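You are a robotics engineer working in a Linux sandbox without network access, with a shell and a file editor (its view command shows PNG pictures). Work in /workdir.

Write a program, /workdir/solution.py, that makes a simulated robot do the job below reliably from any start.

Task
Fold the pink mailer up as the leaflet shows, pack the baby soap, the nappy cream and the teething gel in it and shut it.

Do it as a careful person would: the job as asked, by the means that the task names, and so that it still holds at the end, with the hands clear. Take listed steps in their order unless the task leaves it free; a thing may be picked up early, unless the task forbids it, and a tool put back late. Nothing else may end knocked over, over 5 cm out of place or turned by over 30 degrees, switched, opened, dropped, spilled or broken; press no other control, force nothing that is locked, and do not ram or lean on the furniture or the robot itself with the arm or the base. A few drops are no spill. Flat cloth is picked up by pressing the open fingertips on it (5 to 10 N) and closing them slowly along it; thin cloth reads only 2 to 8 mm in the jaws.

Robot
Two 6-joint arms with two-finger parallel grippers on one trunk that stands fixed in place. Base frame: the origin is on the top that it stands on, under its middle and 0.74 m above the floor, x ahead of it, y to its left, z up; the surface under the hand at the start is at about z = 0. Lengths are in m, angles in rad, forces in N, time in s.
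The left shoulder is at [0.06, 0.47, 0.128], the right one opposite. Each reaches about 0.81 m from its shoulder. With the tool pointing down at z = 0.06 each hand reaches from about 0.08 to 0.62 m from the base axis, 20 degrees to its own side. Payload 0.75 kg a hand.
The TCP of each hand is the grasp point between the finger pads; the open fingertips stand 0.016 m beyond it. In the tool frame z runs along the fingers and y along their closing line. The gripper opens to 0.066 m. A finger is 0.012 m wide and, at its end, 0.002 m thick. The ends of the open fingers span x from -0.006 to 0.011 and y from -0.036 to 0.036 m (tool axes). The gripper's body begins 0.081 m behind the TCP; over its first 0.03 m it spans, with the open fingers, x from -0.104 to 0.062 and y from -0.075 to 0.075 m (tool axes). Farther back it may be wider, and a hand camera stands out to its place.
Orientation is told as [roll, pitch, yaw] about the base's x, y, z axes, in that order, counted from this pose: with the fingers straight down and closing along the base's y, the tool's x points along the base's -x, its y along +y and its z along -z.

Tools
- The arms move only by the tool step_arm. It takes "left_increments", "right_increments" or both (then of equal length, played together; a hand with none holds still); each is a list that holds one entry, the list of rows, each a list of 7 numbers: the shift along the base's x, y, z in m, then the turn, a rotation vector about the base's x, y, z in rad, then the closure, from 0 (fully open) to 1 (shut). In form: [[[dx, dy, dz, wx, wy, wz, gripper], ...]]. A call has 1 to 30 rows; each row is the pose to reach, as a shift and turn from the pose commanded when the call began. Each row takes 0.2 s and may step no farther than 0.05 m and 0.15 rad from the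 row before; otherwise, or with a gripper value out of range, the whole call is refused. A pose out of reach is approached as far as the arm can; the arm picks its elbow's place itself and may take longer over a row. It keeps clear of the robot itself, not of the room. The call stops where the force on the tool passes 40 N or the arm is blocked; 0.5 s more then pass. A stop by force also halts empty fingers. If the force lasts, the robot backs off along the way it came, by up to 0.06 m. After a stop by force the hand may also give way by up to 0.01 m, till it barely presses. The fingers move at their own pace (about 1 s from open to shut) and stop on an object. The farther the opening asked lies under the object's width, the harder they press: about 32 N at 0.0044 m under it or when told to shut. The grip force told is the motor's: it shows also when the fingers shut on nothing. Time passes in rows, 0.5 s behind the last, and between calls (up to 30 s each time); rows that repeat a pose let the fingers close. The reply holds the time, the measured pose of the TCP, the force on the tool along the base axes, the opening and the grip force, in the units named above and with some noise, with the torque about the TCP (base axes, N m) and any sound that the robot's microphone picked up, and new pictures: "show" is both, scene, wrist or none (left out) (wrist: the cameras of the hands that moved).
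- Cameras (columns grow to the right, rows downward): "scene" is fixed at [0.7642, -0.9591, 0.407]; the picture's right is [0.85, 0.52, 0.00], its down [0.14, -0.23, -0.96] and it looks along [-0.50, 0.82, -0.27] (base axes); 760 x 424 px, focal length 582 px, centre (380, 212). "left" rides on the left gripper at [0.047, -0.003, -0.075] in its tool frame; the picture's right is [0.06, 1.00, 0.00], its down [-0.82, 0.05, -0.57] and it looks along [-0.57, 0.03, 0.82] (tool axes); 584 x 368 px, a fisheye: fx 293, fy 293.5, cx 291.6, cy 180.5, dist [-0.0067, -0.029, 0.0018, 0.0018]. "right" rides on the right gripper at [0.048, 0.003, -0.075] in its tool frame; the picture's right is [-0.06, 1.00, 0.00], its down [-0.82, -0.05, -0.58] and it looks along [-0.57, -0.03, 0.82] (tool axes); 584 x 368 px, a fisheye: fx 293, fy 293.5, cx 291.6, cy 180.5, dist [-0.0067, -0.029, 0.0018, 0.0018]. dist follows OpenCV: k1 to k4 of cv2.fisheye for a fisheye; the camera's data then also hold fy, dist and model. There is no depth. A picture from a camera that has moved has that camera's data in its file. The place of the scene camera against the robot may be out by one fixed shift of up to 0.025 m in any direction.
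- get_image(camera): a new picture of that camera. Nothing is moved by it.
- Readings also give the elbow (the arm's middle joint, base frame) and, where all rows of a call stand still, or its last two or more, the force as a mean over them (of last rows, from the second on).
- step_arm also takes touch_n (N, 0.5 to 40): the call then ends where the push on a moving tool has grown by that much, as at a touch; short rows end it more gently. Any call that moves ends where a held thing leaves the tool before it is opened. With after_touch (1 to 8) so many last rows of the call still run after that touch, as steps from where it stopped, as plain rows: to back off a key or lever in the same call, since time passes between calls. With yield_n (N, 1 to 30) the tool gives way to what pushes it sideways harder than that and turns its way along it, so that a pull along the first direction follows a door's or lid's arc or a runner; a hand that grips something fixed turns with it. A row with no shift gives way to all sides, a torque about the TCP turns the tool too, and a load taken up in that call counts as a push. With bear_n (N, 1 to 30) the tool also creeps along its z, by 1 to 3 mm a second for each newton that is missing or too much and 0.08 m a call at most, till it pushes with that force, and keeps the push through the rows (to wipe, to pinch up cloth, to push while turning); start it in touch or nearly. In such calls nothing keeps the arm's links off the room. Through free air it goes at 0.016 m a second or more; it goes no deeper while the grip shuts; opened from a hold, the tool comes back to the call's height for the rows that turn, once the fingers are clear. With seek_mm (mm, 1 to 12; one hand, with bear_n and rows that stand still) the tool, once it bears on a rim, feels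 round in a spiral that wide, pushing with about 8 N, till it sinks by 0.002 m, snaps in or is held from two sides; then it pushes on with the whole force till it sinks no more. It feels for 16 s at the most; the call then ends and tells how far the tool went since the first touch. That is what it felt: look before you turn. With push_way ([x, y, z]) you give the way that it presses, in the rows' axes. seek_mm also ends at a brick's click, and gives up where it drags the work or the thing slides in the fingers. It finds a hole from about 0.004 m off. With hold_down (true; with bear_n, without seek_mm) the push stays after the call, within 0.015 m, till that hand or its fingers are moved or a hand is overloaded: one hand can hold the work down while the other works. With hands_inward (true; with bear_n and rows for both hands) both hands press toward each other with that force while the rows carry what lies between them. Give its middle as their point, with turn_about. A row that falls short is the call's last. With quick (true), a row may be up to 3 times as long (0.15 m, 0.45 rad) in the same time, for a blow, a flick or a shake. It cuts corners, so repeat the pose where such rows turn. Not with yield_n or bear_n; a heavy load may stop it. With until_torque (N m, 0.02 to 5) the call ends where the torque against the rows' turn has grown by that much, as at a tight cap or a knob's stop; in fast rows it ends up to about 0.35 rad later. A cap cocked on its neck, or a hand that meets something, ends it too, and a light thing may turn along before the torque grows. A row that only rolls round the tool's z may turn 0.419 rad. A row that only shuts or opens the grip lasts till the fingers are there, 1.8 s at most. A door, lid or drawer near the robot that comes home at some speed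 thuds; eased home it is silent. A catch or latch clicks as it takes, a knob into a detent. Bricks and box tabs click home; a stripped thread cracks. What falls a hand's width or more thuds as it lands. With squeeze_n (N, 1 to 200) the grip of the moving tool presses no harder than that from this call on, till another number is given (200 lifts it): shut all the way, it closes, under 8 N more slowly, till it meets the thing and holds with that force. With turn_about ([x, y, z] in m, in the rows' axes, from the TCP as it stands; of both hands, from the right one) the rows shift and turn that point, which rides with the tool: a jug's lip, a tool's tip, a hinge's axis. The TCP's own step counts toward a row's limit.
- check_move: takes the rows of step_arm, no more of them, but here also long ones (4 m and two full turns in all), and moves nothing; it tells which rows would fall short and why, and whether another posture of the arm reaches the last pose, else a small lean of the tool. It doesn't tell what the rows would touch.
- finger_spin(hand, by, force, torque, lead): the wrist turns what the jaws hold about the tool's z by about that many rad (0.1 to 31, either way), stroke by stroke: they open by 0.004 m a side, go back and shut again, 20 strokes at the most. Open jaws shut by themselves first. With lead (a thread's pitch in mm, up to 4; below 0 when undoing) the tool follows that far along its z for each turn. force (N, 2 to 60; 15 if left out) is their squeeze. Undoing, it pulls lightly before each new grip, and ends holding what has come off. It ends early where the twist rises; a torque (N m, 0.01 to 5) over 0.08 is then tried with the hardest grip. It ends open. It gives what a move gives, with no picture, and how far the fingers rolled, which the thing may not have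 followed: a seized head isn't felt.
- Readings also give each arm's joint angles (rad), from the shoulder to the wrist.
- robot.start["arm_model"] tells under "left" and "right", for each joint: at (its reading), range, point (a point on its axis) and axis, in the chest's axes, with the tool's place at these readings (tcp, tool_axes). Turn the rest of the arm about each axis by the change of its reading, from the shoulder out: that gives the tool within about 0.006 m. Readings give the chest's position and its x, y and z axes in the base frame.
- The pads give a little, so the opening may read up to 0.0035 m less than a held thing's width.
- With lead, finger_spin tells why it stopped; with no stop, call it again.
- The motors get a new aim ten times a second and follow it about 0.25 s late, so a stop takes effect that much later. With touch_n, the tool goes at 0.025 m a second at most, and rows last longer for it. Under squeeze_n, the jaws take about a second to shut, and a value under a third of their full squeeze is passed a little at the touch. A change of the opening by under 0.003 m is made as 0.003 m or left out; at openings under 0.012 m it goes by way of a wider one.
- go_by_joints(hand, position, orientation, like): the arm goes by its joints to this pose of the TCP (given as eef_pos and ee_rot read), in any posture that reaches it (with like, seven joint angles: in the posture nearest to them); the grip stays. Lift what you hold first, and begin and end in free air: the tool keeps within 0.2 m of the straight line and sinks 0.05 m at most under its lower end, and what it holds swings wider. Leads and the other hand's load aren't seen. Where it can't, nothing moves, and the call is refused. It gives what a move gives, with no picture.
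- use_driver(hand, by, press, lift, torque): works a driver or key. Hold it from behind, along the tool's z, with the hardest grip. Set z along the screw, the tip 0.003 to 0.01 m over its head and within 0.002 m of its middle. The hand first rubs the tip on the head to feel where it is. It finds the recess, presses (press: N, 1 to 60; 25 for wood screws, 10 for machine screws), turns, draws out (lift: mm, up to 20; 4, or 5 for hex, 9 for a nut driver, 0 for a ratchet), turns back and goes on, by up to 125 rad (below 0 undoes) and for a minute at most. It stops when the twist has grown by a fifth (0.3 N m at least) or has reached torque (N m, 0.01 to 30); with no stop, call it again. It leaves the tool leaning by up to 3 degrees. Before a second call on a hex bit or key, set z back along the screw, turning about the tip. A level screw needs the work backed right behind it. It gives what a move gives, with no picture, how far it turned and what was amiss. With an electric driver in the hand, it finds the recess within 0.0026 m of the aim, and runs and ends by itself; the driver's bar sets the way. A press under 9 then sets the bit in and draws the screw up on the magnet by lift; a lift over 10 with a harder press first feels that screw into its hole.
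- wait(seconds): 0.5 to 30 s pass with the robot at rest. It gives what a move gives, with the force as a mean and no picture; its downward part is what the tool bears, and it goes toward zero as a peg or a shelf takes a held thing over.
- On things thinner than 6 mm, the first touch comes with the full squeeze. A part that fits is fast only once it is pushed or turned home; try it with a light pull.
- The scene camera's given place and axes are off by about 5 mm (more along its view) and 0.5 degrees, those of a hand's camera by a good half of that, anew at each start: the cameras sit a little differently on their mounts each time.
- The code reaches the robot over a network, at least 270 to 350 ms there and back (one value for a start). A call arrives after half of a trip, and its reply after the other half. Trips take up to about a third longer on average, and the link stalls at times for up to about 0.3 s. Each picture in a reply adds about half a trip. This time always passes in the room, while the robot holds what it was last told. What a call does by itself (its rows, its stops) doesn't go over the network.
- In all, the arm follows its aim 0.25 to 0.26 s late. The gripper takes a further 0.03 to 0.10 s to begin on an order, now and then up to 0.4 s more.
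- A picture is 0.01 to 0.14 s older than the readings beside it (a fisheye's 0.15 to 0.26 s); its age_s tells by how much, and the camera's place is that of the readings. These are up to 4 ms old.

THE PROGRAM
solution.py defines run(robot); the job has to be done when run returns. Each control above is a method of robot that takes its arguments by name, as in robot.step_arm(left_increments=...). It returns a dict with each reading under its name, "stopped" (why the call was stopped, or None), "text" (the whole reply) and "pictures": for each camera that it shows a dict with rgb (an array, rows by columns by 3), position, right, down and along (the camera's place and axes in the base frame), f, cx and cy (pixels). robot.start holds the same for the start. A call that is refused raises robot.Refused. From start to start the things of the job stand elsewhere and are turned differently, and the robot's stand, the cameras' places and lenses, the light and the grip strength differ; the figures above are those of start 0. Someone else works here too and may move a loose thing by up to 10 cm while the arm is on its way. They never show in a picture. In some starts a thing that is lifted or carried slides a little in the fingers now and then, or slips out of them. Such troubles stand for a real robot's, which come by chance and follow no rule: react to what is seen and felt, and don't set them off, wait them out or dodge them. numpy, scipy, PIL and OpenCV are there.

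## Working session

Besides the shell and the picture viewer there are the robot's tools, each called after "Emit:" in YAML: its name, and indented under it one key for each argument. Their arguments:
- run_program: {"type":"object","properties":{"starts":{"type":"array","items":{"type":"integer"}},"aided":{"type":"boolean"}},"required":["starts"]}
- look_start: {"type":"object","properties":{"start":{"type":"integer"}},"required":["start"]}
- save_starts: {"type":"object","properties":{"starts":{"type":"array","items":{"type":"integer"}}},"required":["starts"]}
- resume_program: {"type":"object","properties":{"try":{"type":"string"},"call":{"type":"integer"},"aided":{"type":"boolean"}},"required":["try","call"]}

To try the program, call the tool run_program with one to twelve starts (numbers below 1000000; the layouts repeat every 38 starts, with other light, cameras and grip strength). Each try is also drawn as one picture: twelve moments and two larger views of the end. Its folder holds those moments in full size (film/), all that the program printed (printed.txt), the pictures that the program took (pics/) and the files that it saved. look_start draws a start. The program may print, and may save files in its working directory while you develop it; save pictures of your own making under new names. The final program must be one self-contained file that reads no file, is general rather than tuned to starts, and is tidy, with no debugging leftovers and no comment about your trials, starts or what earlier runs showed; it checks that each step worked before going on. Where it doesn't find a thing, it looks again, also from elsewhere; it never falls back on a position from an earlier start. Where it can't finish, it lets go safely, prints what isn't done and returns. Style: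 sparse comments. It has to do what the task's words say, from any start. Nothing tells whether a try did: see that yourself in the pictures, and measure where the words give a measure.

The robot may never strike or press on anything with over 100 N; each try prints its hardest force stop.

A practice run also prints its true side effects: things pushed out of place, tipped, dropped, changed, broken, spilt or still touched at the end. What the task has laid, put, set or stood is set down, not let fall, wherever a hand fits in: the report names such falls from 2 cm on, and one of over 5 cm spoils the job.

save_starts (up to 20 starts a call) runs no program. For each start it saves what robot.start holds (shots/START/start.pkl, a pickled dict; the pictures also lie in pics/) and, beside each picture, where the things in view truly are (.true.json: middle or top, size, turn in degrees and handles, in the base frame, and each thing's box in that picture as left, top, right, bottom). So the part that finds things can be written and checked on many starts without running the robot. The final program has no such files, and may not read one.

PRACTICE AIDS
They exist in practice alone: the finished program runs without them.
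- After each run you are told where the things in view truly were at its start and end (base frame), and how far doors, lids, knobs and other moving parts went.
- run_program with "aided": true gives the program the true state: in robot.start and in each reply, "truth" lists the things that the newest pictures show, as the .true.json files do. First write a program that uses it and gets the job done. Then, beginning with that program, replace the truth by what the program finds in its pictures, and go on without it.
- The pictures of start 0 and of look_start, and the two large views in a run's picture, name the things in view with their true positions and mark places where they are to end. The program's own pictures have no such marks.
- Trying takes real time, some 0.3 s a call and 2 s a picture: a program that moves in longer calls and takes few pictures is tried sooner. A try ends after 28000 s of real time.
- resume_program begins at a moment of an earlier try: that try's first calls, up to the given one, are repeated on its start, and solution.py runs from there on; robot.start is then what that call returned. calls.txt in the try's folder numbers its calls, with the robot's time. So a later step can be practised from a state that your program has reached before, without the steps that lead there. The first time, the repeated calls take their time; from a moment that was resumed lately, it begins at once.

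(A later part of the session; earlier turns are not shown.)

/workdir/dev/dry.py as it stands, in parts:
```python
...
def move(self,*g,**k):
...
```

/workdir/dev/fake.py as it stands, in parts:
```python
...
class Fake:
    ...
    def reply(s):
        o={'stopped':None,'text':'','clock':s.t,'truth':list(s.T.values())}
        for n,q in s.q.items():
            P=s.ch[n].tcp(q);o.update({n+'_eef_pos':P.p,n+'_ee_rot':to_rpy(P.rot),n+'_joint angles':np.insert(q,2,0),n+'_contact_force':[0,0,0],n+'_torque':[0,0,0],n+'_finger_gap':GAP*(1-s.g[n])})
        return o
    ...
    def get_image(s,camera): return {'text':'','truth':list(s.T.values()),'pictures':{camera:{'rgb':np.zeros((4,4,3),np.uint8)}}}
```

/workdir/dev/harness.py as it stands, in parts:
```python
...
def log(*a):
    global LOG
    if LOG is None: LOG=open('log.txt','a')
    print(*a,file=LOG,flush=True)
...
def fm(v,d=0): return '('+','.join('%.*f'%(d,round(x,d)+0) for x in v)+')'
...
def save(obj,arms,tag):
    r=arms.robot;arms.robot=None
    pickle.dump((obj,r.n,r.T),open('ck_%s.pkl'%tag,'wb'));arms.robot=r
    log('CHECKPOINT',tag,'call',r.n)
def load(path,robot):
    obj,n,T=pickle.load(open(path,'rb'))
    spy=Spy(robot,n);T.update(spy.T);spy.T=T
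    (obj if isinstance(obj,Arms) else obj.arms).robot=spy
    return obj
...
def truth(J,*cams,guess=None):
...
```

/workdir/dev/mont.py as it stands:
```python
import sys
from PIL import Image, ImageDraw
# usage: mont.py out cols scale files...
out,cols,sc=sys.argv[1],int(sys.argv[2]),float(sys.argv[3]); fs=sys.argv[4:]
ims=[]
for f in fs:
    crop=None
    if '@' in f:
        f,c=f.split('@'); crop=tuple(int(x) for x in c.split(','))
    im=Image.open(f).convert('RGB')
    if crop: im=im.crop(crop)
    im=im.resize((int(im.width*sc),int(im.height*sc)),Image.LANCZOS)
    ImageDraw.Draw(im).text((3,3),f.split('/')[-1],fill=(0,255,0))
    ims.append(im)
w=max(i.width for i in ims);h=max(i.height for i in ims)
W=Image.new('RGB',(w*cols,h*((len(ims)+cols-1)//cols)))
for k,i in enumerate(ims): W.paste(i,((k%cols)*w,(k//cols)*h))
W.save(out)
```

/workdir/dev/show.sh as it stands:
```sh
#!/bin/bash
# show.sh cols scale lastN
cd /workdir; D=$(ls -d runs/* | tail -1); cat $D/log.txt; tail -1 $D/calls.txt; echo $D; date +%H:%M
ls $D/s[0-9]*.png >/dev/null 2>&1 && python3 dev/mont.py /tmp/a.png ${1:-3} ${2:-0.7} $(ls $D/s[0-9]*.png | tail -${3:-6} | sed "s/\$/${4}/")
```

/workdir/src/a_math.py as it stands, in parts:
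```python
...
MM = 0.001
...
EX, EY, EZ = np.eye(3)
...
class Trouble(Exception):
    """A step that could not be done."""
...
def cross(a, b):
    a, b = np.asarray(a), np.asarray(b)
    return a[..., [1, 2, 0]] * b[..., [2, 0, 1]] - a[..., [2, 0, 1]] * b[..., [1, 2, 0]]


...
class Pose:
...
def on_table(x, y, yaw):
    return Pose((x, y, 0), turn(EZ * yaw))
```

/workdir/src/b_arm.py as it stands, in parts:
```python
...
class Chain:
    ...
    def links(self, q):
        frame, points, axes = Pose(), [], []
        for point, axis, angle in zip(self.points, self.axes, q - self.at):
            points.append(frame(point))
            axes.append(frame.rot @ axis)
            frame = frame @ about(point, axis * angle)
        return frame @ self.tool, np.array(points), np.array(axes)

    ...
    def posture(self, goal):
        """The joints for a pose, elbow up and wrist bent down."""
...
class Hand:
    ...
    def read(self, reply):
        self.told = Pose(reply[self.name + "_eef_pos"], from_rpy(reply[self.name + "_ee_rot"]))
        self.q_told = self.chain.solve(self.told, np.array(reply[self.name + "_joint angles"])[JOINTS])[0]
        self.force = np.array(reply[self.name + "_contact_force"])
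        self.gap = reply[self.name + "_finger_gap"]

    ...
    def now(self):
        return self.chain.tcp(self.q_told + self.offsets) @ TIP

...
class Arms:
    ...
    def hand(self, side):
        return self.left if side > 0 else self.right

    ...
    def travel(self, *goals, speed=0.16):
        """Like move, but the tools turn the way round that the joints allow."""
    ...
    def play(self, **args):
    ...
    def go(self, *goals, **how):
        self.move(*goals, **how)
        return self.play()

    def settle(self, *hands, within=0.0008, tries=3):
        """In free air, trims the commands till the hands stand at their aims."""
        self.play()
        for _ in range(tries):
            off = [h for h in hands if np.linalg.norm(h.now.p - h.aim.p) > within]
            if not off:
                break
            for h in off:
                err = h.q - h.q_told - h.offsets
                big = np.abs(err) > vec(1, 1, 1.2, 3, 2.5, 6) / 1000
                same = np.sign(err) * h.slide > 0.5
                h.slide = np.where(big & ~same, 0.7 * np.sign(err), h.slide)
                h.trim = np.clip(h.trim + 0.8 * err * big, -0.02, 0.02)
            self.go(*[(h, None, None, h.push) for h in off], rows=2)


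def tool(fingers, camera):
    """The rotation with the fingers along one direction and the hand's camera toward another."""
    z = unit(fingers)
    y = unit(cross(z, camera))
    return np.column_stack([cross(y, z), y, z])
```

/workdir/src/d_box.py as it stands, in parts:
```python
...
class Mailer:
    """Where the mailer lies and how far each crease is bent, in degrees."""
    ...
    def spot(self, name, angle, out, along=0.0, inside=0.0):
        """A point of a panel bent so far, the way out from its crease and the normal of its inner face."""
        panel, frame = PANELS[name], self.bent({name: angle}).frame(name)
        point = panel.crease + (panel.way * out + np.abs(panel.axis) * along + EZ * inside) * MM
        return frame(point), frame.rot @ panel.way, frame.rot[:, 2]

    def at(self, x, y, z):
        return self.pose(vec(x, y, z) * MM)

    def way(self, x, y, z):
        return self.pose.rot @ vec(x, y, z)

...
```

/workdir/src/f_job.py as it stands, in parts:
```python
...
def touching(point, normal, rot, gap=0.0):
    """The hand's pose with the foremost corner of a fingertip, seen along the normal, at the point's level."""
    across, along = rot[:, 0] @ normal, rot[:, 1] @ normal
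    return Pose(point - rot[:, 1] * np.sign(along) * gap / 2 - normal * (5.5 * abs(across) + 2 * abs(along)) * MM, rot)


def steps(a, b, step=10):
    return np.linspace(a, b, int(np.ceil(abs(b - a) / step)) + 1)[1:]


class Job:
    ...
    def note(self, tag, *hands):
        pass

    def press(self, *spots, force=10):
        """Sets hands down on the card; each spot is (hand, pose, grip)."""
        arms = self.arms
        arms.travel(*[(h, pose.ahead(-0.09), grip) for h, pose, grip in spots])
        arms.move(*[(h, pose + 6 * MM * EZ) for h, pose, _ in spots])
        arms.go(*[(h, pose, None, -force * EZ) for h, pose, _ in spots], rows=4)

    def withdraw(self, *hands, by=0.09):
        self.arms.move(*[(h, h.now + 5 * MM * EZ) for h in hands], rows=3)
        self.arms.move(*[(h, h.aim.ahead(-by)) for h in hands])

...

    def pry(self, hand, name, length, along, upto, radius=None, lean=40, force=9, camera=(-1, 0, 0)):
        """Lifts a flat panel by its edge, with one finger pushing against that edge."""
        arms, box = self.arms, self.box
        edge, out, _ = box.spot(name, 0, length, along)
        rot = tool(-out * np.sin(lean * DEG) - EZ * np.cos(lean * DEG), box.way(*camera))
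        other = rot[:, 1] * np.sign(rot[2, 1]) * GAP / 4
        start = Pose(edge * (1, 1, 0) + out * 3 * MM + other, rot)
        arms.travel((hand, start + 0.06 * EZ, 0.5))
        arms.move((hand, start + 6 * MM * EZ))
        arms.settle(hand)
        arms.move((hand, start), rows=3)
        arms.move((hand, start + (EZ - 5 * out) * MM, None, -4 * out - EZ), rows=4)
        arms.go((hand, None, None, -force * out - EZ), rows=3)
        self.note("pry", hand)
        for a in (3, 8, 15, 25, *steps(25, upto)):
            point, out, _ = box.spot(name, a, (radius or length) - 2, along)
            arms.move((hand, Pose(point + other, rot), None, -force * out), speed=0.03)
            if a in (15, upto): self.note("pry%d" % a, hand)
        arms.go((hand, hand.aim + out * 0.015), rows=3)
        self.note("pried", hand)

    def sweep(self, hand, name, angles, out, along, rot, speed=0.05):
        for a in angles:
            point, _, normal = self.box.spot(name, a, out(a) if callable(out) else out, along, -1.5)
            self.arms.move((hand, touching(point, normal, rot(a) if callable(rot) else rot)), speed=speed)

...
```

Emit:
resume_program:
  try: "014_start19"
  call: 26
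  aided: true

```text
start 19: the program crashed; ended at 66 s after 7 calls; force stops 1, the hardest at 40 N; side effects: gift box lid is still touched; picture: runs/017_start19/film.png
truly, at the start (base frame, m): pink mailer middle [0.192, -0.014, 0.002], turned 110.0 degrees; baby soap middle [0.185, 0.296, 0.014], turned 98.0 degrees; pink mailer inside top [0.189, -0.015, 0.003], turned 110.0 degrees; nappy cream middle [0.104, 0.284, 0.014], turned 98.0 degrees; teething gel middle [0.025, 0.273, 0.013], turned 98.0 degrees; pink mailer front wall middle [0.274, 0.016, 0.002], turned to 0.0 degrees (shut 90.0, open 0.0); pink mailer left front ear middle [0.314, -0.097, 0.002], turned to -0.0 degrees (shut 90.0, open 0.0); pink mailer right front ear middle [0.232, 0.128, 0.002], turned to -0.0 degrees (shut 90.0, open 0.0); pink mailer left outer wall middle [0.237, -0.135, 0.002], turned to -0.0 degrees (shut 90.0, open 0.0); pink mailer left wall top middle [0.248, -0.167, 0.002], turned to 0.0 degrees (shut 90.0, open 0.0); pink mailer right outer wall middle [0.148, 0.107, 0.002], turned to -0.0 degrees (shut 90.0, open 0.0); pink mailer back wall middle [0.111, -0.044, 0.002], turned to -0.0 degrees (shut 90.0, open 0.0); pink mailer left inner wall middle [0.26, -0.198, 0.002], turned to 0.0 degrees (shut 90.0, open 0.0); pink mailer right wall top middle [0.137, 0.139, 0.002], turned to 0.0 degrees (shut 90.0, open 0.0); pink mailer left back ear middle [0.153, -0.156, 0.002], turned to 0.0 degrees (shut 90.0, open 0.0); pink mailer right back ear middle [0.071, 0.069, 0.002], turned to 0.0 degrees (shut 90.0, open 0.0)
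truly, at the end (base frame, m): pink mailer middle [0.301, -0.093, 0.002], turned 103.0 degrees; baby soap middle [0.185, 0.296, 0.014], turned 98.0 degrees; pink mailer inside top [0.298, -0.094, 0.003], turned 103.0 degrees; nappy cream middle [0.104, 0.284, 0.014], turned 98.0 degrees; teething gel middle [0.025, 0.273, 0.013], turned 98.0 degrees; pink mailer left lid wing middle [0.157, -0.238, 0.002], turned to 0.0 degrees (shut 90.0, open 0.0); pink mailer right lid wing middle [0.108, -0.025, 0.002], turned to 0.5 degrees (shut 90.0, open 0.0); pink mailer lid middle [0.133, -0.131, 0.002], turned to 0.1 degrees (shut 90.0, open 0.0); pink mailer left back ear middle [0.245, -0.229, 0.002], turned to 0.1 degrees (shut 90.0, open 0.0); pink mailer right back ear middle [0.191, 0.005, 0.002], turned to 0.2 degrees (shut 90.0, open 0.0); pink mailer back wall middle [0.216, -0.112, 0.002], turned to -0.1 degrees (shut 90.0, open 0.0); pink mailer tuck flap middle [0.054, -0.149, 0.002], turned to 0.0 degrees (shut 90.0, open 0.0); pink mailer left outer wall middle [0.33, -0.219, 0.002], turned to 0.0 degrees (shut 90.0, open 0.0); pink mailer right outer wall middle [0.273, 0.033, 0.002], turned to 0.0 degrees (shut 90.0, open 0.0); pink mailer left wall top middle [0.338, -0.252, 0.002], turned to 0.2 degrees (shut 90.0, open 0.0); pink mailer left inner wall middle [0.345, -0.284, 0.002], turned to 0.1 degrees (shut 90.0, open 0.0)
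truly, parts that move: pink mailer front wall turns from 90 (shut) to 0 (open) degrees: 0 at the start, 0 to 0 on the way, 0 at the end; pink mailer left front ear turns from 90 (shut) to 0 (open) degrees: -0 at the start, -0 to 0.1 on the way, 0.1 at the end; pink mailer right front ear turns from 90 (shut) to 0 (open) degrees: -0 at the start, -0 to 0.1 on the way, 0.1 at the end; pink mailer left outer wall turns from 90 (shut) to 0 (open) degrees: -0 at the start, -0 to -0 on the way, 0 at the end; pink mailer left wall top turns from 90 (shut) to 0 (open) degrees: 0 at the start, 0 to 0.2 on the way, 0.2 at the end; pink mailer right outer wall turns from 90 (shut) to 0 (open) degrees: -0 at the start, -0 to -0 on the way, 0 at the end; pink mailer back wall turns from 90 (shut) to 0 (open) degrees: -0 at the start, -0.1 to -0 on the way, -0.1 at the end; pink mailer left inner wall turns from 90 (shut) to 0 (open) degrees: 0 at the start, 0 to 0.1 on the way, 0.1 at the end
Traceback (most recent call last):
  File "solution.py", line 9, in run
    J.pry(R,'wing-',51.4,8,90,camera=(-1,0,0))
    ~~~~~^^^^^^^^^^^^^^^^^^^^^^^^^^^^^^^^^^^^^
  File "/workdir/src/f_job.py", line 63, in pry
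    arms.go((hand, None, None, -force * out - EZ), rows=3)
    ~~~~~~~^^^^^^^^^^^^^^^^^^^^^^^^^^^^^^^^^^^^^^^^^^^^^^^
  File "/workdir/src/b_arm.py", line 186, in go
    return self.play()
           ~~~~~~~~~^^
  File "/workdir/src/b_arm.py", line 181, in play
    raise Trouble("a move was stopped: " + str(reply["stopped"]))
a_math.Trouble: a move was stopped: stopped in row 7 (right hand): the force on the tool passed its limit at 40 N (the readings are from after the stop); the commanded pose is now the measured one
```

```bash
cd /workdir && bash dev/show.sh 3 0.7 3
```

```text
[27] truth box(301,-93,2) y12.7 t0 
   [33] stops so far: 1, the hardest at 40 N
   [33] stopped in row 7 (right hand): the force on the tool passed its limit at 40 N (the readings are from after the stop); the commanded pose is now the measured one
33 66.2 s step_arm
runs/017_start19
09:11
```

View /tmp/a.png

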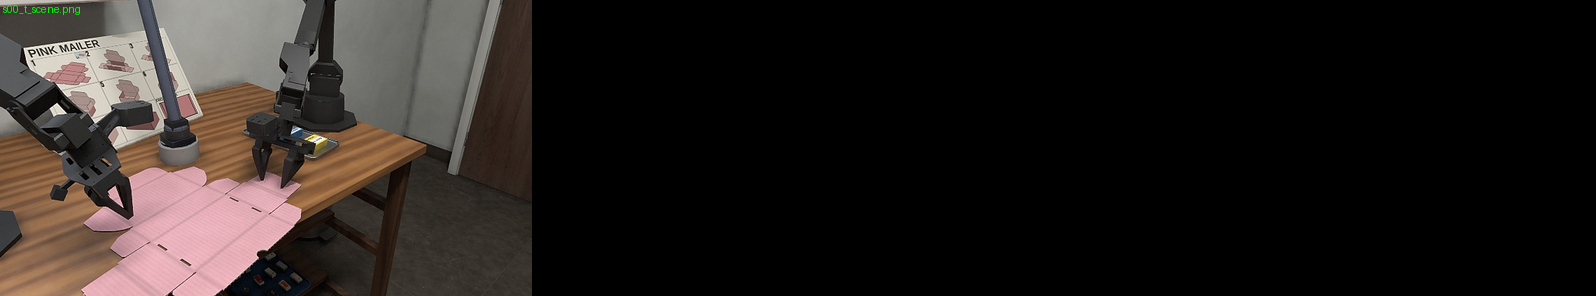

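```bash
cd /workdir && ls runs/017_start19/film && python3 dev/mont.py /tmp/a.png 2 1.0 runs/017_start19/film/09* runs/017_start19/film/11* && cat /tmp/dry/log.txt | head -5; python3 - <<'E'
import sys; sys.path[:0]=['/workdir/src','/workdir/dev']
from harness import *
J,n,T=pickle.load(open('/workdir/runs/014_start19/ck_hold.pkl','rb'))
f=open('/workdir/runs/014_start19/hist.pkl','rb')
while 1:
    try: r=pickle.load(f)
    except EOFError: break
    if r[0]=='pry':
        q=r[3];print(fm(q,2))
        tcp,pts,ax=J.right.chain.links(q);Jp=cross(ax,(tcp@TIP).p-pts).T
        C=Jp@np.diag(1/STIFFNESS)@Jp.T*1000;w,v=np.linalg.eigh(C);print(1/w);print(v)
E
```

```text
00_23s.png
01_32s.png
02_32s.png
03_38s.png
04_45s.png
05_45s.png
06_49s.png
07_49s.png
08_55s.png
09_61s.png
10_61s.png
11_66s.png
[32] pry r@(-184,-97,16) e(4.4,5.8,4.5) F(0,0,0) g33.0 | box(301,-93,2) y26.7 t0 
[33] pry15 r@(-185,-95,32) e(3.6,5.9,7.1) F(0,0,0) g33.0 | box(301,-93,2) y26.7 t0 
[34] pry90 r@(-176,-56,58) e(0.2,-1.3,-3.7) F(0,0,0) g33.0 | box(301,-93,2) y26.7 t0 
[35] pried r@(-173,-52,84) e(4.0,1.9,7.1) F(0,0,0) g33.0 | box(301,-93,2) y26.7 t0 
CHECKPOINT wing call 35
(0.65,-0.26,2.85,1.30,0.62,-0.68)
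[14.2  1.2  0.6]
[[-0.1 -0.4 -0.9]
 [-0.6  0.7 -0.3]
 [ 0.8  0.5 -0.3]]
```

View /tmp/a.png

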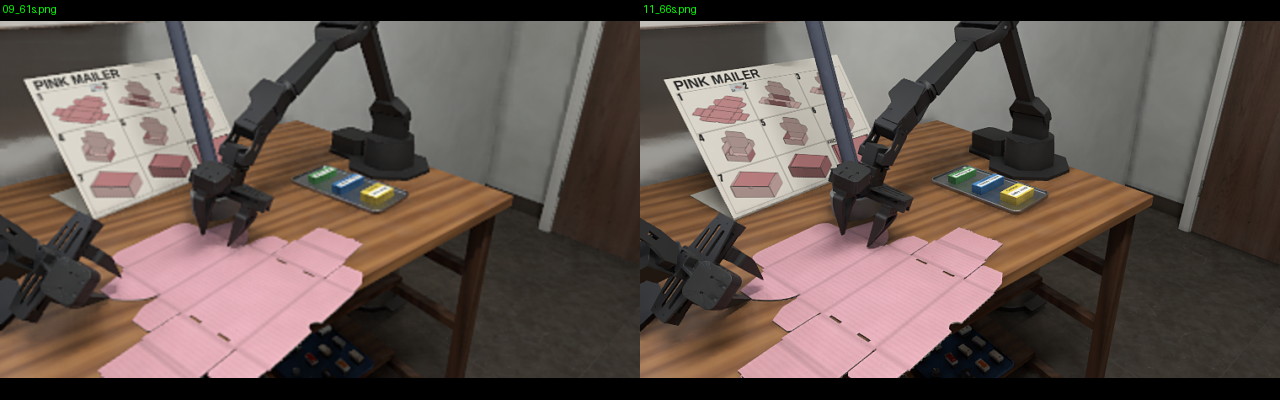

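```bash
cd /workdir && python3 - <<'E'
import sys; sys.path[:0]=['/workdir/src','/workdir/dev']
from harness import *
J,n,T=pickle.load(open('/workdir/runs/014_start19/ck_hold.pkl','rb'))
for h,name,ln,pose in ((J.right,'wing-',51,(0.301,-0.093,12.7)),(J.right,'inner-',60,(0.235,-0.06,0)),(J.left,'inner+',60,(0.235,-0.09,0))):
  b=Mailer(on_table(*pose[:2],pose[2]*DEG))
  for lean in (5,15,25,40):
    e,o,_=b.spot(name,0,ln);P=Pose(e,tool(-o*np.sin(lean*DEG)-EZ*np.cos(lean*DEG),b.way(-1,0,0)))
    q,_=h.chain.posture(P@TIP.inv())
    tcp,pts,ax=h.chain.links(q);Jp=cross(ax,(tcp@TIP).p-pts).T
    B=np.array([b.way(1,0,0),-o,EZ]);Jp=B@Jp
    C=Jp@np.diag(1/STIFFNESS)@Jp.T*1000;w,v=np.linalg.eigh(C);print(name,lean,fm(q,1),fm(1/w,1),'stiff dir',fm(v[:,0],2),'mm per N push',fm(C[1],2),'levers',fm(Jp[1]*1000),fm(Jp[2]*1000))
E
```

```text
wing- 5 (1.1,-0.2,2.6,0.1,0.7,0.8) (7.0,1.0,0.6) stiff dir (-0.24,-0.35,0.90) mm per N push (0.17,1.11,0.43) levers (134,-96,-327,99,-153,3) (0,-221,-219,10,-11,0)
wing- 15 (0.9,-0.3,2.7,0.4,0.6,0.4) (9.1,1.2,0.6) stiff dir (-0.24,-0.43,0.87) mm per N push (0.20,0.89,0.44) levers (134,-84,-286,107,-89,3) (0,-217,-235,29,-21,1)
wing- 25 (0.8,-0.3,2.7,0.8,0.6,-0.1) (11.6,1.2,0.6) stiff dir (-0.24,-0.50,0.83) mm per N push (0.09,0.67,0.38) levers (134,-67,-229,105,12,3) (0,-207,-231,49,9,1)
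wing- 40 (0.5,-0.2,2.8,1.3,0.7,-0.8) (12.9,1.3,0.6) stiff dir (0.22,0.58,-0.78) mm per N push (-0.09,0.52,0.31) levers (134,-34,-116,75,120,2) (0,-176,-171,61,104,2)
inner- 5 (0.7,-0.1,2.5,0.1,0.7,0.7) (5.6,0.9,0.6) stiff dir (-0.30,-0.34,0.89) mm per N push (0.06,1.18,0.40) levers (175,-86,-293,112,-134,3) (0,-253,-219,11,-9,0)
inner- 15 (0.6,-0.1,2.5,0.4,0.6,0.3) (6.7,1.0,0.6) stiff dir (-0.30,-0.40,0.87) mm per N push (0.05,0.96,0.40) levers (175,-74,-252,115,-68,3) (0,-249,-230,31,-15,1)
inner- 25 (0.5,-0.1,2.6,0.7,0.6,-0.1) (7.9,1.0,0.6) stiff dir (0.30,0.47,-0.83) mm per N push (-0.06,0.79,0.35) levers (175,-58,-200,109,25,3) (0,-240,-224,51,15,1)
inner- 40 (0.2,-0.1,2.7,1.2,0.7,-0.8) (8.1,1.1,0.6) stiff dir (0.28,0.55,-0.79) mm per N push (-0.21,0.67,0.31) levers (175,-31,-106,79,118,2) (0,-215,-173,64,101,2)
inner+ 5 (1.1,0.2,2.0,0.1,0.8,1.0) (3.0,0.6,0.4) stiff dir (0.27,0.54,-0.80) mm per N push (-0.42,1.40,0.58) levers (175,-110,-352,84,-183,3) (0,-377,-248,9,-14,0)
inner+ 15 (1.0,0.2,2.1,0.2,0.6,0.8) (3.7,0.6,0.5) stiff dir (0.27,0.57,-0.78) mm per N push (-0.30,1.29,0.65) levers (175,-107,-347,85,-152,3) (0,-376,-266,24,-39,1)
inner+ 25 (0.9,0.1,2.3,0.6,0.5,0.4) (4.4,0.6,0.5) stiff dir (0.26,0.62,-0.74) mm per N push (-0.25,1.09,0.63) levers (175,-102,-336,81,-83,3) (0,-373,-275,38,-35,1)
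inner+ 40 (0.8,0.1,2.4,1.5,0.4,-0.5) (5.5,0.6,0.4) stiff dir (-0.27,-0.67,0.69) mm per N push (-0.41,0.97,0.60) levers (175,-93,-307,64,84,2) (0,-365,-265,53,74,2)
```

```bash
cd /workdir && python3 - <<'E'
import re
s=open('src/f_job.py').read()
i=s.index('    def pry(');j=s.index('    def sweep(')
s=s[:i]+'''    def land(self, hand, pose, force=3):
        """Lowers the hand on what lies at the pose's height, and leaves it pressing lightly."""
        arms = self.arms
        arms.move((hand, pose + 5 * MM * EZ))
        arms.settle(hand)
        for z in np.arange(2, -8, -1) * MM:
            before = hand.now.p[2]
            arms.go((hand, pose + z * EZ), rows=2)
            self.note("land%d" % round(z / MM), hand)
            if z < 0.5 * MM and hand.now.p[2] > before - 0.4 * MM and hand.force[2] > force:
                return
        raise Trouble("the table was not felt")

    def pry(self, hand, name, length, along, upto, lean=20, force=6, camera=(-1, 0, 0)):
        """Lifts a flat panel by its edge, with one finger pushing against that edge."""
        arms, box = self.arms, self.box
        edge, out, _ = box.spot(name, 0, length, along)
        rot = tool(-out * np.sin(lean * DEG) - EZ * np.cos(lean * DEG), box.way(*camera))
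        other = rot[:, 1] * np.sign(rot[2, 1]) * GAP / 2
        start = Pose(edge * (1, 1, 0) + out * 3 * MM + other * 0.7 + box.pose.p[2] * EZ, rot)
        arms.travel((hand, start + 0.04 * EZ, 0.3))
        self.land(hand, start)
        arms.go((hand, None, 0.6), rows=5)
        self.note("pry", hand)
        felt = hand.now
        for a in (3, 8, *steps(8, upto, 8)):
            point, out, _ = box.spot(name, a, length, along)
            arms.move((hand, felt + (point - edge), None, -force * out), speed=0.03)
        self.note("pry%d" % a, hand)
        arms.go((hand, hand.aim + out * 0.015), rows=3)

'''+s[j:]
open('src/f_job.py','w').write(s)
s=open('dev/fake.py').read()
s=s.replace("P=s.ch[n].tcp(q);o.update","P=s.ch[n].tcp(q);o.update")
s+='''
def land(self,hand,pose,force=3): self.arms.go((hand,pose))
Job.land=land
'''
open('dev/fake.py','w').write(s)
E
cat > solution.py <<'E'
import sys; sys.path[:0]=['/workdir/src','/workdir/dev']
from harness import *
def run(robot):
    J=load('/workdir/runs/014_start19/ck_hold.pkl',robot);A=J.arms;spy=A.robot;L,R=A.hands
    truth(J);b=J.box
    J.withdraw(L)
    J.press((L,touching(b.at(-165,60,3),-EZ,b.tool((-0.15,-0.4,-1),(-0.3,1,0))),0.2),force=12)
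    A.travel((R,Pose(b.at(-100,-170,90),b.tool((0,0.4,-0.9),(-1,0,0)))))
    A.play();save(J,A,'lidhold')
    for dy,dz in ((0,0),(2,1.5),(-2,-1.5),(-3,1.5)):
        truth(J);J.box.pose=J.box.pose+J.box.way(0,dy,dz)*MM
        J.pry(R,'wing-',51.4,8,8)
    truth(J)
    J.pry(R,'wing-',51.4,8,90)
    truth(J,guess={'wing-':50});b=J.box
    save(J,A,'wing')
E
python3 dev/dry.py 2>&1 | tail -8
```

```text
resume 014_start19 26 last: CHECKPOINT wing call 48
```

Emit:
resume_program:
  try: "014_start19"
  call: 26
  aided: true

```text
start 19: the program crashed; ended at 71 s after 12 calls; force stops 1, the hardest at 40 N; side effects: gift box lid is still touched; picture: runs/018_start19/film.png
truly, at the start (base frame, m): pink mailer middle [0.192, -0.014, 0.002], turned 110.0 degrees; baby soap middle [0.185, 0.296, 0.014], turned 98.0 degrees; pink mailer inside top [0.189, -0.015, 0.003], turned 110.0 degrees; nappy cream middle [0.104, 0.284, 0.014], turned 98.0 degrees; teething gel middle [0.025, 0.273, 0.013], turned 98.0 degrees; pink mailer front wall middle [0.274, 0.016, 0.002], turned to 0.0 degrees (shut 90.0, open 0.0); pink mailer left front ear middle [0.314, -0.097, 0.002], turned to -0.0 degrees (shut 90.0, open 0.0); pink mailer right front ear middle [0.232, 0.128, 0.002], turned to -0.0 degrees (shut 90.0, open 0.0); pink mailer left outer wall middle [0.237, -0.135, 0.002], turned to -0.0 degrees (shut 90.0, open 0.0); pink mailer left wall top middle [0.248, -0.167, 0.002], turned to 0.0 degrees (shut 90.0, open 0.0); pink mailer right outer wall middle [0.148, 0.107, 0.002], turned to -0.0 degrees (shut 90.0, open 0.0); pink mailer back wall middle [0.111, -0.044, 0.002], turned to -0.0 degrees (shut 90.0, open 0.0); pink mailer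 left inner wall middle [0.26, -0.198, 0.002], turned to 0.0 degrees (shut 90.0, open 0.0); pink mailer right wall top middle [0.137, 0.139, 0.002], turned to 0.0 degrees (shut 90.0, open 0.0); pink mailer left back ear middle [0.153, -0.156, 0.002], turned to 0.0 degrees (shut 90.0, open 0.0); pink mailer right back ear middle [0.071, 0.069, 0.002], turned to 0.0 degrees (shut 90.0, open 0.0)
truly, at the end (base frame, m): pink mailer middle [0.302, -0.093, 0.002], turned 103.0 degrees; baby soap middle [0.185, 0.296, 0.014], turned 98.0 degrees; pink mailer inside top [0.298, -0.094, 0.003], turned 103.0 degrees; nappy cream middle [0.104, 0.284, 0.014], turned 98.0 degrees; teething gel middle [0.025, 0.273, 0.013], turned 98.0 degrees; pink mailer left lid wing middle [0.158, -0.239, 0.002], turned to 0.0 degrees (shut 90.0, open 0.0); pink mailer right lid wing middle [0.108, -0.025, 0.002], turned to 0.5 degrees (shut 90.0, open 0.0); pink mailer lid middle [0.134, -0.132, 0.002], turned to 0.0 degrees (shut 90.0, open 0.0); pink mailer left back ear middle [0.245, -0.229, 0.002], turned to 0.1 degrees (shut 90.0, open 0.0); pink mailer right back ear middle [0.191, 0.005, 0.002], turned to 0.2 degrees (shut 90.0, open 0.0); pink mailer back wall middle [0.217, -0.113, 0.002], turned to -0.0 degrees (shut 90.0, open 0.0); pink mailer tuck flap middle [0.054, -0.15, 0.002], turned to 0.0 degrees (shut 90.0, open 0.0); pink mailer left outer wall middle [0.331, -0.219, 0.002], turned to -0.0 degrees (shut 90.0, open 0.0); pink mailer right outer wall middle [0.273, 0.033, 0.002], turned to 0.0 degrees (shut 90.0, open 0.0); pink mailer left wall top middle [0.338, -0.252, 0.002], turned to 0.2 degrees (shut 90.0, open 0.0); pink mailer left inner wall middle [0.346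, -0.284, 0.002], turned to 0.1 degrees (shut 90.0, open 0.0)
truly, parts that move: pink mailer front wall turns from 90 (shut) to 0 (open) degrees: 0 at the start, 0 to 0 on the way, 0 at the end; pink mailer left front ear turns from 90 (shut) to 0 (open) degrees: -0 at the start, -0 to 0.1 on the way, 0.1 at the end; pink mailer right front ear turns from 90 (shut) to 0 (open) degrees: -0 at the start, -0 to 0.1 on the way, 0.1 at the end; pink mailer left outer wall turns from 90 (shut) to 0 (open) degrees: -0 at the start, -0 to -0 on the way, -0 at the end; pink mailer left wall top turns from 90 (shut) to 0 (open) degrees: 0 at the start, 0 to 0.2 on the way, 0.2 at the end; pink mailer right outer wall turns from 90 (shut) to 0 (open) degrees: -0 at the start, -0 to -0 on the way, 0 at the end; pink mailer back wall turns from 90 (shut) to 0 (open) degrees: -0 at the start, -0 to -0 on the way, -0 at the end; pink mailer left inner wall turns from 90 (shut) to 0 (open) degrees: 0 at the start, 0 to 0.1 on the way, 0.1 at the end
Traceback (most recent call last):
  File "solution.py", line 12, in run
    J.pry(R,'wing-',51.4,8,8)
    ~~~~~^^^^^^^^^^^^^^^^^^^^
  File "/workdir/src/f_job.py", line 73, in pry
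    arms.go((hand, None, 0.6), rows=5)
    ~~~~~~~^^^^^^^^^^^^^^^^^^^^^^^^^^^
  File "/workdir/src/b_arm.py", line 186, in go
    return self.play()
           ~~~~~~~~~^^
  File "/workdir/src/b_arm.py", line 181, in play
    raise Trouble("a move was stopped: " + str(reply["stopped"]))
a_math.Trouble: a move was stopped: stopped in row 2 (right hand): the force on the tool passed its limit at 40 N (the readings are from after the stop); the commanded pose is now the measured one
```

```bash
cd /workdir && bash dev/show.sh 3 0.7 3 | sed 's/| box(301,-93,2) y12.. t0//'
```

```text
[27] truth box(301,-93,2) y12.6 t0 
CHECKPOINT lidhold call 29
[30] truth box(302,-93,2) y13.0 t0 
[35] land2 r@(-178,-121,9) e(-1.7,-0.9,-0.7) F(-1,-2,6) g45.9 | box(302,-93,2) y13.0 t0 
[36] land1 r@(-178,-121,9) e(-1.7,-0.9,0.2) F(-4,-7,18) g46.1 | box(302,-93,2) y13.0 t0 
[37] land0 r@(-178,-121,9) e(-1.6,-0.8,1.2) F(-5,-9,24) g46.1 | box(302,-93,2) y13.0 t0 
   [38] stops so far: 1, the hardest at 40 N
   [38] stopped in row 2 (right hand): the force on the tool passed its limit at 40 N (the readings are from after the stop); the commanded pose is now the measured one
38 70.5 s step_arm
runs/018_start19
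09:13
```

```bash
cd /workdir && python3 - <<'E'
s=open('src/f_job.py').read()
i=s.index('    def land(');j=s.index('    def pry(')
s=s[:i]+'''    def land(self, hand, pose):
        """Lowers the hand on what lies at the pose's height, and leaves it just touching."""
        arms = self.arms
        arms.move((hand, pose + 7 * MM * EZ))
        arms.settle(hand)
        arms.go((hand, pose + 4 * MM * EZ))
        for z in np.arange(3.2, -8, -0.8) * MM:
            before = hand.now.p[2]
            arms.go((hand, pose + z * EZ))
            if hand.now.p[2] > before - 0.3 * MM and hand.force[2] > 4:
                self.note("land%.1f" % (z / MM), hand)
                arms.relax(hand)
                self.note("relaxed", hand)
                return
        raise Trouble("the table was not felt")

'''+s[j:]
open('src/f_job.py','w').write(s)
s=open('src/b_arm.py').read()
s=s.replace('''    def settle(self''','''    def relax(self, hand, push=(0, 0, 0)):
        """The hand stays where it has got to, and pushes with just this force."""
        hand.q, hand.aim = hand.q_told + hand.offsets, hand.now
        hand.slide, hand.trim = np.zeros(6), np.zeros(6)
        self.go((hand, None, None, push))

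    def settle(self''')
open('src/b_arm.py','w').write(s)
E
cat > solution.py <<'E'
import sys; sys.path[:0]=['/workdir/src','/workdir/dev']
from harness import *
def run(robot):
    J=load('/workdir/runs/018_start19/ck_lidhold.pkl',robot);A=J.arms;spy=A.robot;L,R=A.hands
    for dy,dz in ((0,0),(2,1.5),(-3,-1.5)):
        truth(J);J.box.pose=J.box.pose+J.box.way(0,dy,dz)*MM
        try: J.pry(R,'wing-',51.4,8,8)
        except Trouble as e: log(e);A.go((R,R.now+0.03*EZ))
    truth(J)
    J.pry(R,'wing-',51.4,8,90)
    truth(J,guess={'wing-':50});b=J.box
    save(J,A,'wing')
E
python3 dev/dry.py 2>&1 | tail -8
```

```text
resume 018_start19 29 last: CHECKPOINT wing call 45
```

Emit:
resume_program:
  try: "018_start19"
  call: 29
  aided: true

```text
start 19: the program ran to its end; ended at 135 s after 58 calls; force stops 0; side effects: gift box lid is still touched; picture: runs/019_start19/film.png
truly, at the start (base frame, m): pink mailer middle [0.192, -0.014, 0.002], turned 110.0 degrees; baby soap middle [0.185, 0.296, 0.014], turned 98.0 degrees; pink mailer inside top [0.189, -0.015, 0.003], turned 110.0 degrees; nappy cream middle [0.104, 0.284, 0.014], turned 98.0 degrees; teething gel middle [0.025, 0.273, 0.013], turned 98.0 degrees; pink mailer front wall middle [0.274, 0.016, 0.002], turned to 0.0 degrees (shut 90.0, open 0.0); pink mailer left front ear middle [0.314, -0.097, 0.002], turned to -0.0 degrees (shut 90.0, open 0.0); pink mailer right front ear middle [0.232, 0.128, 0.002], turned to -0.0 degrees (shut 90.0, open 0.0); pink mailer left outer wall middle [0.237, -0.135, 0.002], turned to -0.0 degrees (shut 90.0, open 0.0); pink mailer left wall top middle [0.248, -0.167, 0.002], turned to 0.0 degrees (shut 90.0, open 0.0);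 pink mailer right outer wall middle [0.148, 0.107, 0.002], turned to -0.0 degrees (shut 90.0, open 0.0); pink mailer back wall middle [0.111, -0.044, 0.002], turned to -0.0 degrees (shut 90.0, open 0.0); pink mailer left inner wall middle [0.26, -0.198, 0.002], turned to 0.0 degrees (shut 90.0, open 0.0); pink mailer right wall top middle [0.137, 0.139, 0.002], turned to 0.0 degrees (shut 90.0, open 0.0); pink mailer left back ear middle [0.153, -0.156, 0.002], turned to 0.0 degrees (shut 90.0, open 0.0); pink mailer right back ear middle [0.071, 0.069, 0.002], turned to 0.0 degrees (shut 90.0, open 0.0)
truly, at the end (base frame, m): pink mailer middle [0.301, -0.095, 0.002], turned 102.0 degrees; baby soap middle [0.185, 0.296, 0.014], turned 98.0 degrees; pink mailer inside top [0.297, -0.096, 0.003], turned 102.0 degrees; nappy cream middle [0.104, 0.284, 0.014], turned 98.0 degrees; teething gel middle [0.025, 0.273, 0.013], turned 98.0 degrees; pink mailer right lid wing middle [0.109, -0.024, 0.002], turned to 0.6 degrees (shut 90.0, open 0.0); pink mailer lid middle [0.132, -0.131, 0.002], turned to 0.1 degrees (shut 90.0, open 0.0); pink mailer left lid wing middle [0.154, -0.238, 0.002], turned to 0.9 degrees (shut 90.0, open 0.0); pink mailer right back ear middle [0.192, 0.004, 0.002], turned to 0.3 degrees (shut 90.0, open 0.0); pink mailer back wall middle [0.215, -0.113, 0.002], turned to -0.1 degrees (shut 90.0, open 0.0); pink mailer tuck flap middle [0.052, -0.148, 0.002], turned to 0.1 degrees (shut 90.0, open 0.0); pink mailer left back ear middle [0.242, -0.23, 0.002], turned to 0.1 degrees (shut 90.0, open 0.0); pink mailer right outer wall middle [0.274, 0.031, 0.002], turned to 0.0 degrees (shut 90.0, open 0.0); pink mailer right wall top middle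 [0.267, 0.064, 0.002], turned to -0.1 degrees (shut 90.0, open 0.0); pink mailer left outer wall middle [0.328, -0.221, 0.002], turned to 0.1 degrees (shut 90.0, open 0.0); pink mailer left wall top middle [0.335, -0.254, 0.002], turned to 0.2 degrees (shut 90.0, open 0.0)
truly, parts that move: pink mailer front wall turns from 90 (shut) to 0 (open) degrees: 0 at the start, 0 to 0 on the way, 0 at the end; pink mailer left front ear turns from 90 (shut) to 0 (open) degrees: -0 at the start, -0 to 0.1 on the way, 0.1 at the end; pink mailer right front ear turns from 90 (shut) to 0 (open) degrees: -0 at the start, -0 to 0.1 on the way, 0.1 at the end; pink mailer left outer wall turns from 90 (shut) to 0 (open) degrees: -0 at the start, -0 to 0.1 on the way, 0.1 at the end; pink mailer left wall top turns from 90 (shut) to 0 (open) degrees: 0 at the start, 0 to 0.2 on the way, 0.2 at the end; pink mailer right outer wall turns from 90 (shut) to 0 (open) degrees: -0 at the start, -0 to -0 on the way, 0 at the end; pink mailer back wall turns from 90 (shut) to 0 (open) degrees: -0 at the start, -0.1 to -0 on the way, -0.1 at the end; pink mailer left inner wall turns from 90 (shut) to 0 (open) degrees: 0 at the start, 0 to 0.1 on the way, 0.1 at the end
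```

```bash
cd /workdir && bash dev/show.sh 3 0.7 3 | sed 's/| box(30[12],-93,2) y1[23].. t0//'
```

```text
[30] truth box(302,-93,2) y13.0 t0 
[41] land-0.8 r@(-176,-119,9) e(0.1,0.5,1.9) F(-4,-8,21) g46.1  
[42] relaxed r@(-176,-119,9) e(0.2,0.0,0.0) F(-3,-4,4) g45.9  
[43] pry r@(-171,-125,7) e(2.4,-4.8,-2.2) F(-1,-10,0) g27.2 | box(301,-94,2) y12.3 t0 
[44] pry8 r@(-170,-119,16) e(1.3,6.3,1.8) F(1,0,-3) g26.1 | box(301,-94,2) y12.3 t0 
[46] truth box(301,-94,2) y12.3 t0 
[57] land-0.8 r@(-177,-119,9) e(-1.6,-1.6,0.3) F(-3,-6,16) g46.1 | box(301,-94,2) y12.2 t0 
[58] relaxed r@(-177,-119,9) e(0.1,-0.1,0.0) F(0,-1,4) g45.6 | box(301,-94,2) y12.2 t0 
[59] pry r@(-178,-125,7) e(-0.1,-5.6,-2.2) F(0,-9,0) g27.8 | box(301,-94,2) y12.3 t0 
[60] pry8 r@(-177,-119,16) e(0.5,4.9,2.5) F(1,0,-1) g26.7 | box(301,-95,2) y12.3 t0 
[62] truth box(301,-95,2) y12.3 t0 
[66] land2.4 r@(-176,-123,9) e(0.3,0.1,0.1) F(-1,-5,14) g46.4 | box(301,-95,2) y12.3 t0 
[67] relaxed r@(-176,-123,9) e(0.2,0.0,0.1) F(0,-1,2) g46.2 | box(301,-95,2) y12.3 t0 
[68] pry r@(-174,-125,8) e(1.3,-2.0,-0.5) F(1,-4,0) g26.9 | box(301,-95,2) y12.3 t0 
[69] pry8 r@(-173,-118,18) e(1.7,5.8,2.0) F(0,0,-2) g26.4 | box(301,-95,2) y12.3 t0 
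[71] truth box(301,-95,2) y12.3 t0 
[82] land-0.8 r@(-176,-120,9) e(0.1,-0.1,1.9) F(0,-2,6) g45.8 | box(301,-95,2) y12.3 t0 
[83] relaxed r@(-176,-120,9) e(0.1,0.0,0.0) F(-1,0,1) g45.6 | box(301,-95,2) y12.3 t0 
[84] pry r@(-173,-125,8) e(1.8,-4.0,-1.4) F(-1,-8,1) g27.8 | box(301,-95,2) y12.1 t0 
[85] pry90 r@(-175,-76,54) e(-1.7,-3.3,-4.6) F(-1,-2,0) g26.7 | box(301,-95,2) y12.1 t0 
[87] truth box(301,-95,2) y12.1 t0 
CHECKPOINT wing call 87
87 134.3 s get_image
runs/019_start19
09:16
```

```bash
cd /workdir && cat > solution.py <<'E'
import sys; sys.path[:0]=['/workdir/src','/workdir/dev']
from harness import *
def run(robot):
    J=load('/workdir/runs/018_start19/ck_lidhold.pkl',robot);A=J.arms;spy=A.robot;L,R=A.hands
    J.note=lambda *a:A.play()
    for lean,force in ((20,6),(20,12),(45,6),(45,12),(58,6),(58,12)):
        truth(J);b=J.box
        edge, out, _ = b.spot('wing-', 0, 51.4, 8)
        rot = tool(-out * np.sin(lean * DEG) - EZ * np.cos(lean * DEG), b.way(-1,0,0))
        up=rot[:, 1] * np.sign(rot[2, 1])
        def show(tag):
            p=b.pose.inv()(R.now.p-R.now.rot[:,1]*np.sign(rot[2,1])*R.gap/2)*1000
            log('  ',tag,fm(p[1:],1),fm((b.pose.rot.T@R.force)[1:]),spy.fresh.get('pink mailer left lid wing',{}).get('now'))
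        try:
            start = Pose(edge * (1, 1, 0) + out * 3 * MM + up*GAP/2 * 0.8, rot)
            A.travel((R, start + 0.04 * EZ, 0.2))
            J.land(R,start);spy.get_image(camera='right');show('lean %d force %d'%(lean,force))
            for k in range(3): A.relax(R,-out*5-EZ*2.5)
            show('in')
            A.relax(R,-out*force-EZ*2);show('push')
            p0=R.aim
            for z in (0.5,1.5,3,6):
                A.go((R,p0+EZ*z*MM,None,-out*force));show(z)
            A.go((R,R.now+out*0.012))
        except Trouble as e: log(e)
        A.go((R,R.now+0.03*EZ))
E
python3 dev/dry.py 2>&1 | tail -8
```

```text
FAKE right rail/table=4 finger/table=5 | before    lean 58 force
FAKE right rail/table=3 finger/table=5 | before    in (-134.3,6.
FAKE right rail/table=5 | before    in (-134.3,6.
FAKE right rail/table=4 finger/table=5 | before    lean 58 force
FAKE right rail/table=3 finger/table=5 | before    in (-133.9,6.
FAKE right rail/table=5 | before    in (-133.9,6.
resume 018_start19 29 last:    6 (-127.7,19.4) (0,0) 0.0
```

Emit:
resume_program:
  try: "018_start19"
  call: 29
  aided: true

```text
start 19: the program ran to its end; ended at 194 s after 123 calls; force stops 0; side effects: gift box lid is still touched; picture: runs/020_start19/film.png
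truly, at the start (base frame, m): pink mailer middle [0.192, -0.014, 0.002], turned 110.0 degrees; baby soap middle [0.185, 0.296, 0.014], turned 98.0 degrees; pink mailer inside top [0.189, -0.015, 0.003], turned 110.0 degrees; nappy cream middle [0.104, 0.284, 0.014], turned 98.0 degrees; teething gel middle [0.025, 0.273, 0.013], turned 98.0 degrees; pink mailer front wall middle [0.274, 0.016, 0.002], turned to 0.0 degrees (shut 90.0, open 0.0); pink mailer left front ear middle [0.314, -0.097, 0.002], turned to -0.0 degrees (shut 90.0, open 0.0); pink mailer right front ear middle [0.232, 0.128, 0.002], turned to -0.0 degrees (shut 90.0, open 0.0); pink mailer left outer wall middle [0.237, -0.135, 0.002], turned to -0.0 degrees (shut 90.0, open 0.0); pink mailer left wall top middle [0.248, -0.167, 0.002], turned to 0.0 degrees (shut 90.0, open 0.0); pink mailer right outer wall middle [0.148, 0.107, 0.002], turned to -0.0 degrees (shut 90.0, open 0.0); pink mailer back wall middle [0.111, -0.044, 0.002], turned to -0.0 degrees (shut 90.0, open 0.0); pink mailer left inner wall middle [0.26, -0.198, 0.002], turned to 0.0 degrees (shut 90.0, open 0.0); pink mailer right wall top middle [0.137, 0.139, 0.002], turned to 0.0 degrees (shut 90.0, open 0.0); pink mailer left back ear middle [0.153, -0.156, 0.002], turned to 0.0 degrees (shut 90.0, open 0.0); pink mailer right back ear middle [0.071, 0.069, 0.002], turned to 0.0 degrees (shut 90.0, open 0.0)
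truly, at the end (base frame, m): pink mailer middle [0.301, -0.094, 0.002], turned 102.0 degrees; baby soap middle [0.185, 0.296, 0.014], turned 98.0 degrees; pink mailer inside top [0.297, -0.095, 0.003], turned 102.0 degrees; nappy cream middle [0.104, 0.284, 0.014], turned 98.0 degrees; teething gel middle [0.025, 0.273, 0.013], turned 98.0 degrees; pink mailer right lid wing middle [0.108, -0.024, 0.002], turned to 0.5 degrees (shut 90.0, open 0.0); pink mailer lid middle [0.133, -0.131, 0.002], turned to 0.1 degrees (shut 90.0, open 0.0); pink mailer left lid wing middle [0.156, -0.238, 0.002], turned to 0.0 degrees (shut 90.0, open 0.0); pink mailer right back ear middle [0.192, 0.005, 0.002], turned to 0.3 degrees (shut 90.0, open 0.0); pink mailer back wall middle [0.216, -0.113, 0.002], turned to -0.1 degrees (shut 90.0, open 0.0); pink mailer left back ear middle [0.243, -0.23, 0.002], turned to 0.1 degrees (shut 90.0, open 0.0); pink mailer tuck flap middle [0.053, -0.149, 0.002], turned to 0.0 degrees (shut 90.0, open 0.0); pink mailer right outer wall middle [0.273, 0.032, 0.002], turned to 0.0 degrees (shut 90.0, open 0.0); pink mailer left wall top middle [0.336, -0.253, 0.002], turned to 0.2 degrees (shut 90.0, open 0.0); pink mailer left outer wall middle [0.329, -0.22, 0.002], turned to -0.1 degrees (shut 90.0, open 0.0); pink mailer right wall top middle [0.266, 0.065, 0.002], turned to -0.1 degrees (shut 90.0, open 0.0)
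truly, parts that move: pink mailer front wall turns from 90 (shut) to 0 (open) degrees: 0 at the start, 0 to 0 on the way, 0 at the end; pink mailer left front ear turns from 90 (shut) to 0 (open) degrees: -0 at the start, -0 to 0.1 on the way, 0.1 at the end; pink mailer right front ear turns from 90 (shut) to 0 (open) degrees: -0 at the start, -0 to 0.1 on the way, 0.1 at the end; pink mailer left outer wall turns from 90 (shut) to 0 (open) degrees: -0 at the start, -0.1 to -0 on the way, -0.1 at the end; pink mailer left wall top turns from 90 (shut) to 0 (open) degrees: 0 at the start, 0 to 0.2 on the way, 0.2 at the end; pink mailer right outer wall turns from 90 (shut) to 0 (open) degrees: -0 at the start, -0 to -0 on the way, 0 at the end; pink mailer back wall turns from 90 (shut) to 0 (open) degrees: -0 at the start, -0.1 to -0 on the way, -0.1 at the end; pink mailer left inner wall turns from 90 (shut) to 0 (open) degrees: 0 at the start, 0 to 0.1 on the way, 0.1 at the end
```

```bash
cd /workdir && bash dev/show.sh 3 0.7 3 | tr -d '\n' | sed 's/\[[0-9]*\] truth/\n/g; s/   */ | /g'
```

```text
 box(302,-93,2) y13.0 t0 | lean 20 force 6 (-141.8,0.8) (-3,4) 0.0 | in (-138.4,1.5) (-4,0) 0.0 | push (-138.2,1.3) (-5,1) -0.0 | 0.5 (-138.1,1.8) (-4,-2) 0.4 | 1.5 (-137.8,2.9) (-6,-2) 1.6 | 3 (-137.7,3.8) (-7,-2) 2.6 | 6 (-132.4,10.0) (0,-2) 0.9
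 box(302,-93,2) y13.0 t0 | lean 20 force 12 (-142.6,1.1) (0,2) 0.9 | in (-138.1,2.0) (-1,0) 0.9 | push (-137.7,1.9) (-10,0) 1.0 | 0.5 (-137.7,2.6) (-11,-1) 1.6 | 1.5 (-137.5,3.4) (-12,-2) 2.6 | 3 (-137.5,4.7) (-11,-2) 4.1 | 6 (-137.1,7.5) (-11,-2) 7.3
 box(302,-93,2) y12.7 t0 | lean 45 force 6 (-140.6,2.1) (-4,7) 0.2 | in (-138.9,2.2) (-3,0) 0.2 | push (-138.7,2.4) (-3,-2) 0.3 | 0.5 (-138.5,2.8) (-5,-1) 0.7 | 1.5 (-138.1,4.1) (-9,-2) 2.3 | 3 (-138.3,5.1) (-7,-2) 3.4 | 6 (-138.0,8.5) (-4,-2) 7.1
 box(301,-93,2) y12.7 t0 | lean 45 force 12 (-142.6,2.1) (-2,6) 0.2 | in (-140.3,2.6) (0,-2) 0.2 | push (-138.1,3.4) (-3,-1) 0.5 | 0.5 (-138.2,3.7) (-7,-2) 1.1 | 1.5 (-137.9,4.9) (-6,-2) 2.2 | 3 (-138.0,6.4) (-9,-2) 3.9 | 6 (-137.7,10.0) (-6,-3) 7.8
 box(301,-93,2) y12.7 t0 | lean 58 force 6 (-141.8,2.3) (-1,1) 0.1 | in (-141.8,2.2) (-1,0) 0.1 | push (-140.3,2.7) (0,-2) 0.1 | 0.5 (-140.0,4.1) (0,-1) 0.1 | 1.5 (-139.9,5.4) (1,-2) 0.1 | 3 (-139.2,7.9) (0,0) 0.1 | 6 (-139.4,10.5) (0,-2) 0.1
 box(301,-93,2) y12.7 t0 | lean 58 force 12 (-141.0,2.2) (-4,5) 0.1 | in (-139.4,2.4) (0,-1) 0.1 | push (-138.8,2.3) (-6,-2) 0.2 | 0.5 (-138.1,3.6) (-8,-2) 1.3 | 1.5 (-138.3,4.4) (-8,-2) 2.4 | 3 (-138.1,6.7) (-6,-1) 4.9 | 6 (-137.7,9.1) (-9,-2) 7.7152 193.8 s step_armruns/020_start1909:22
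```

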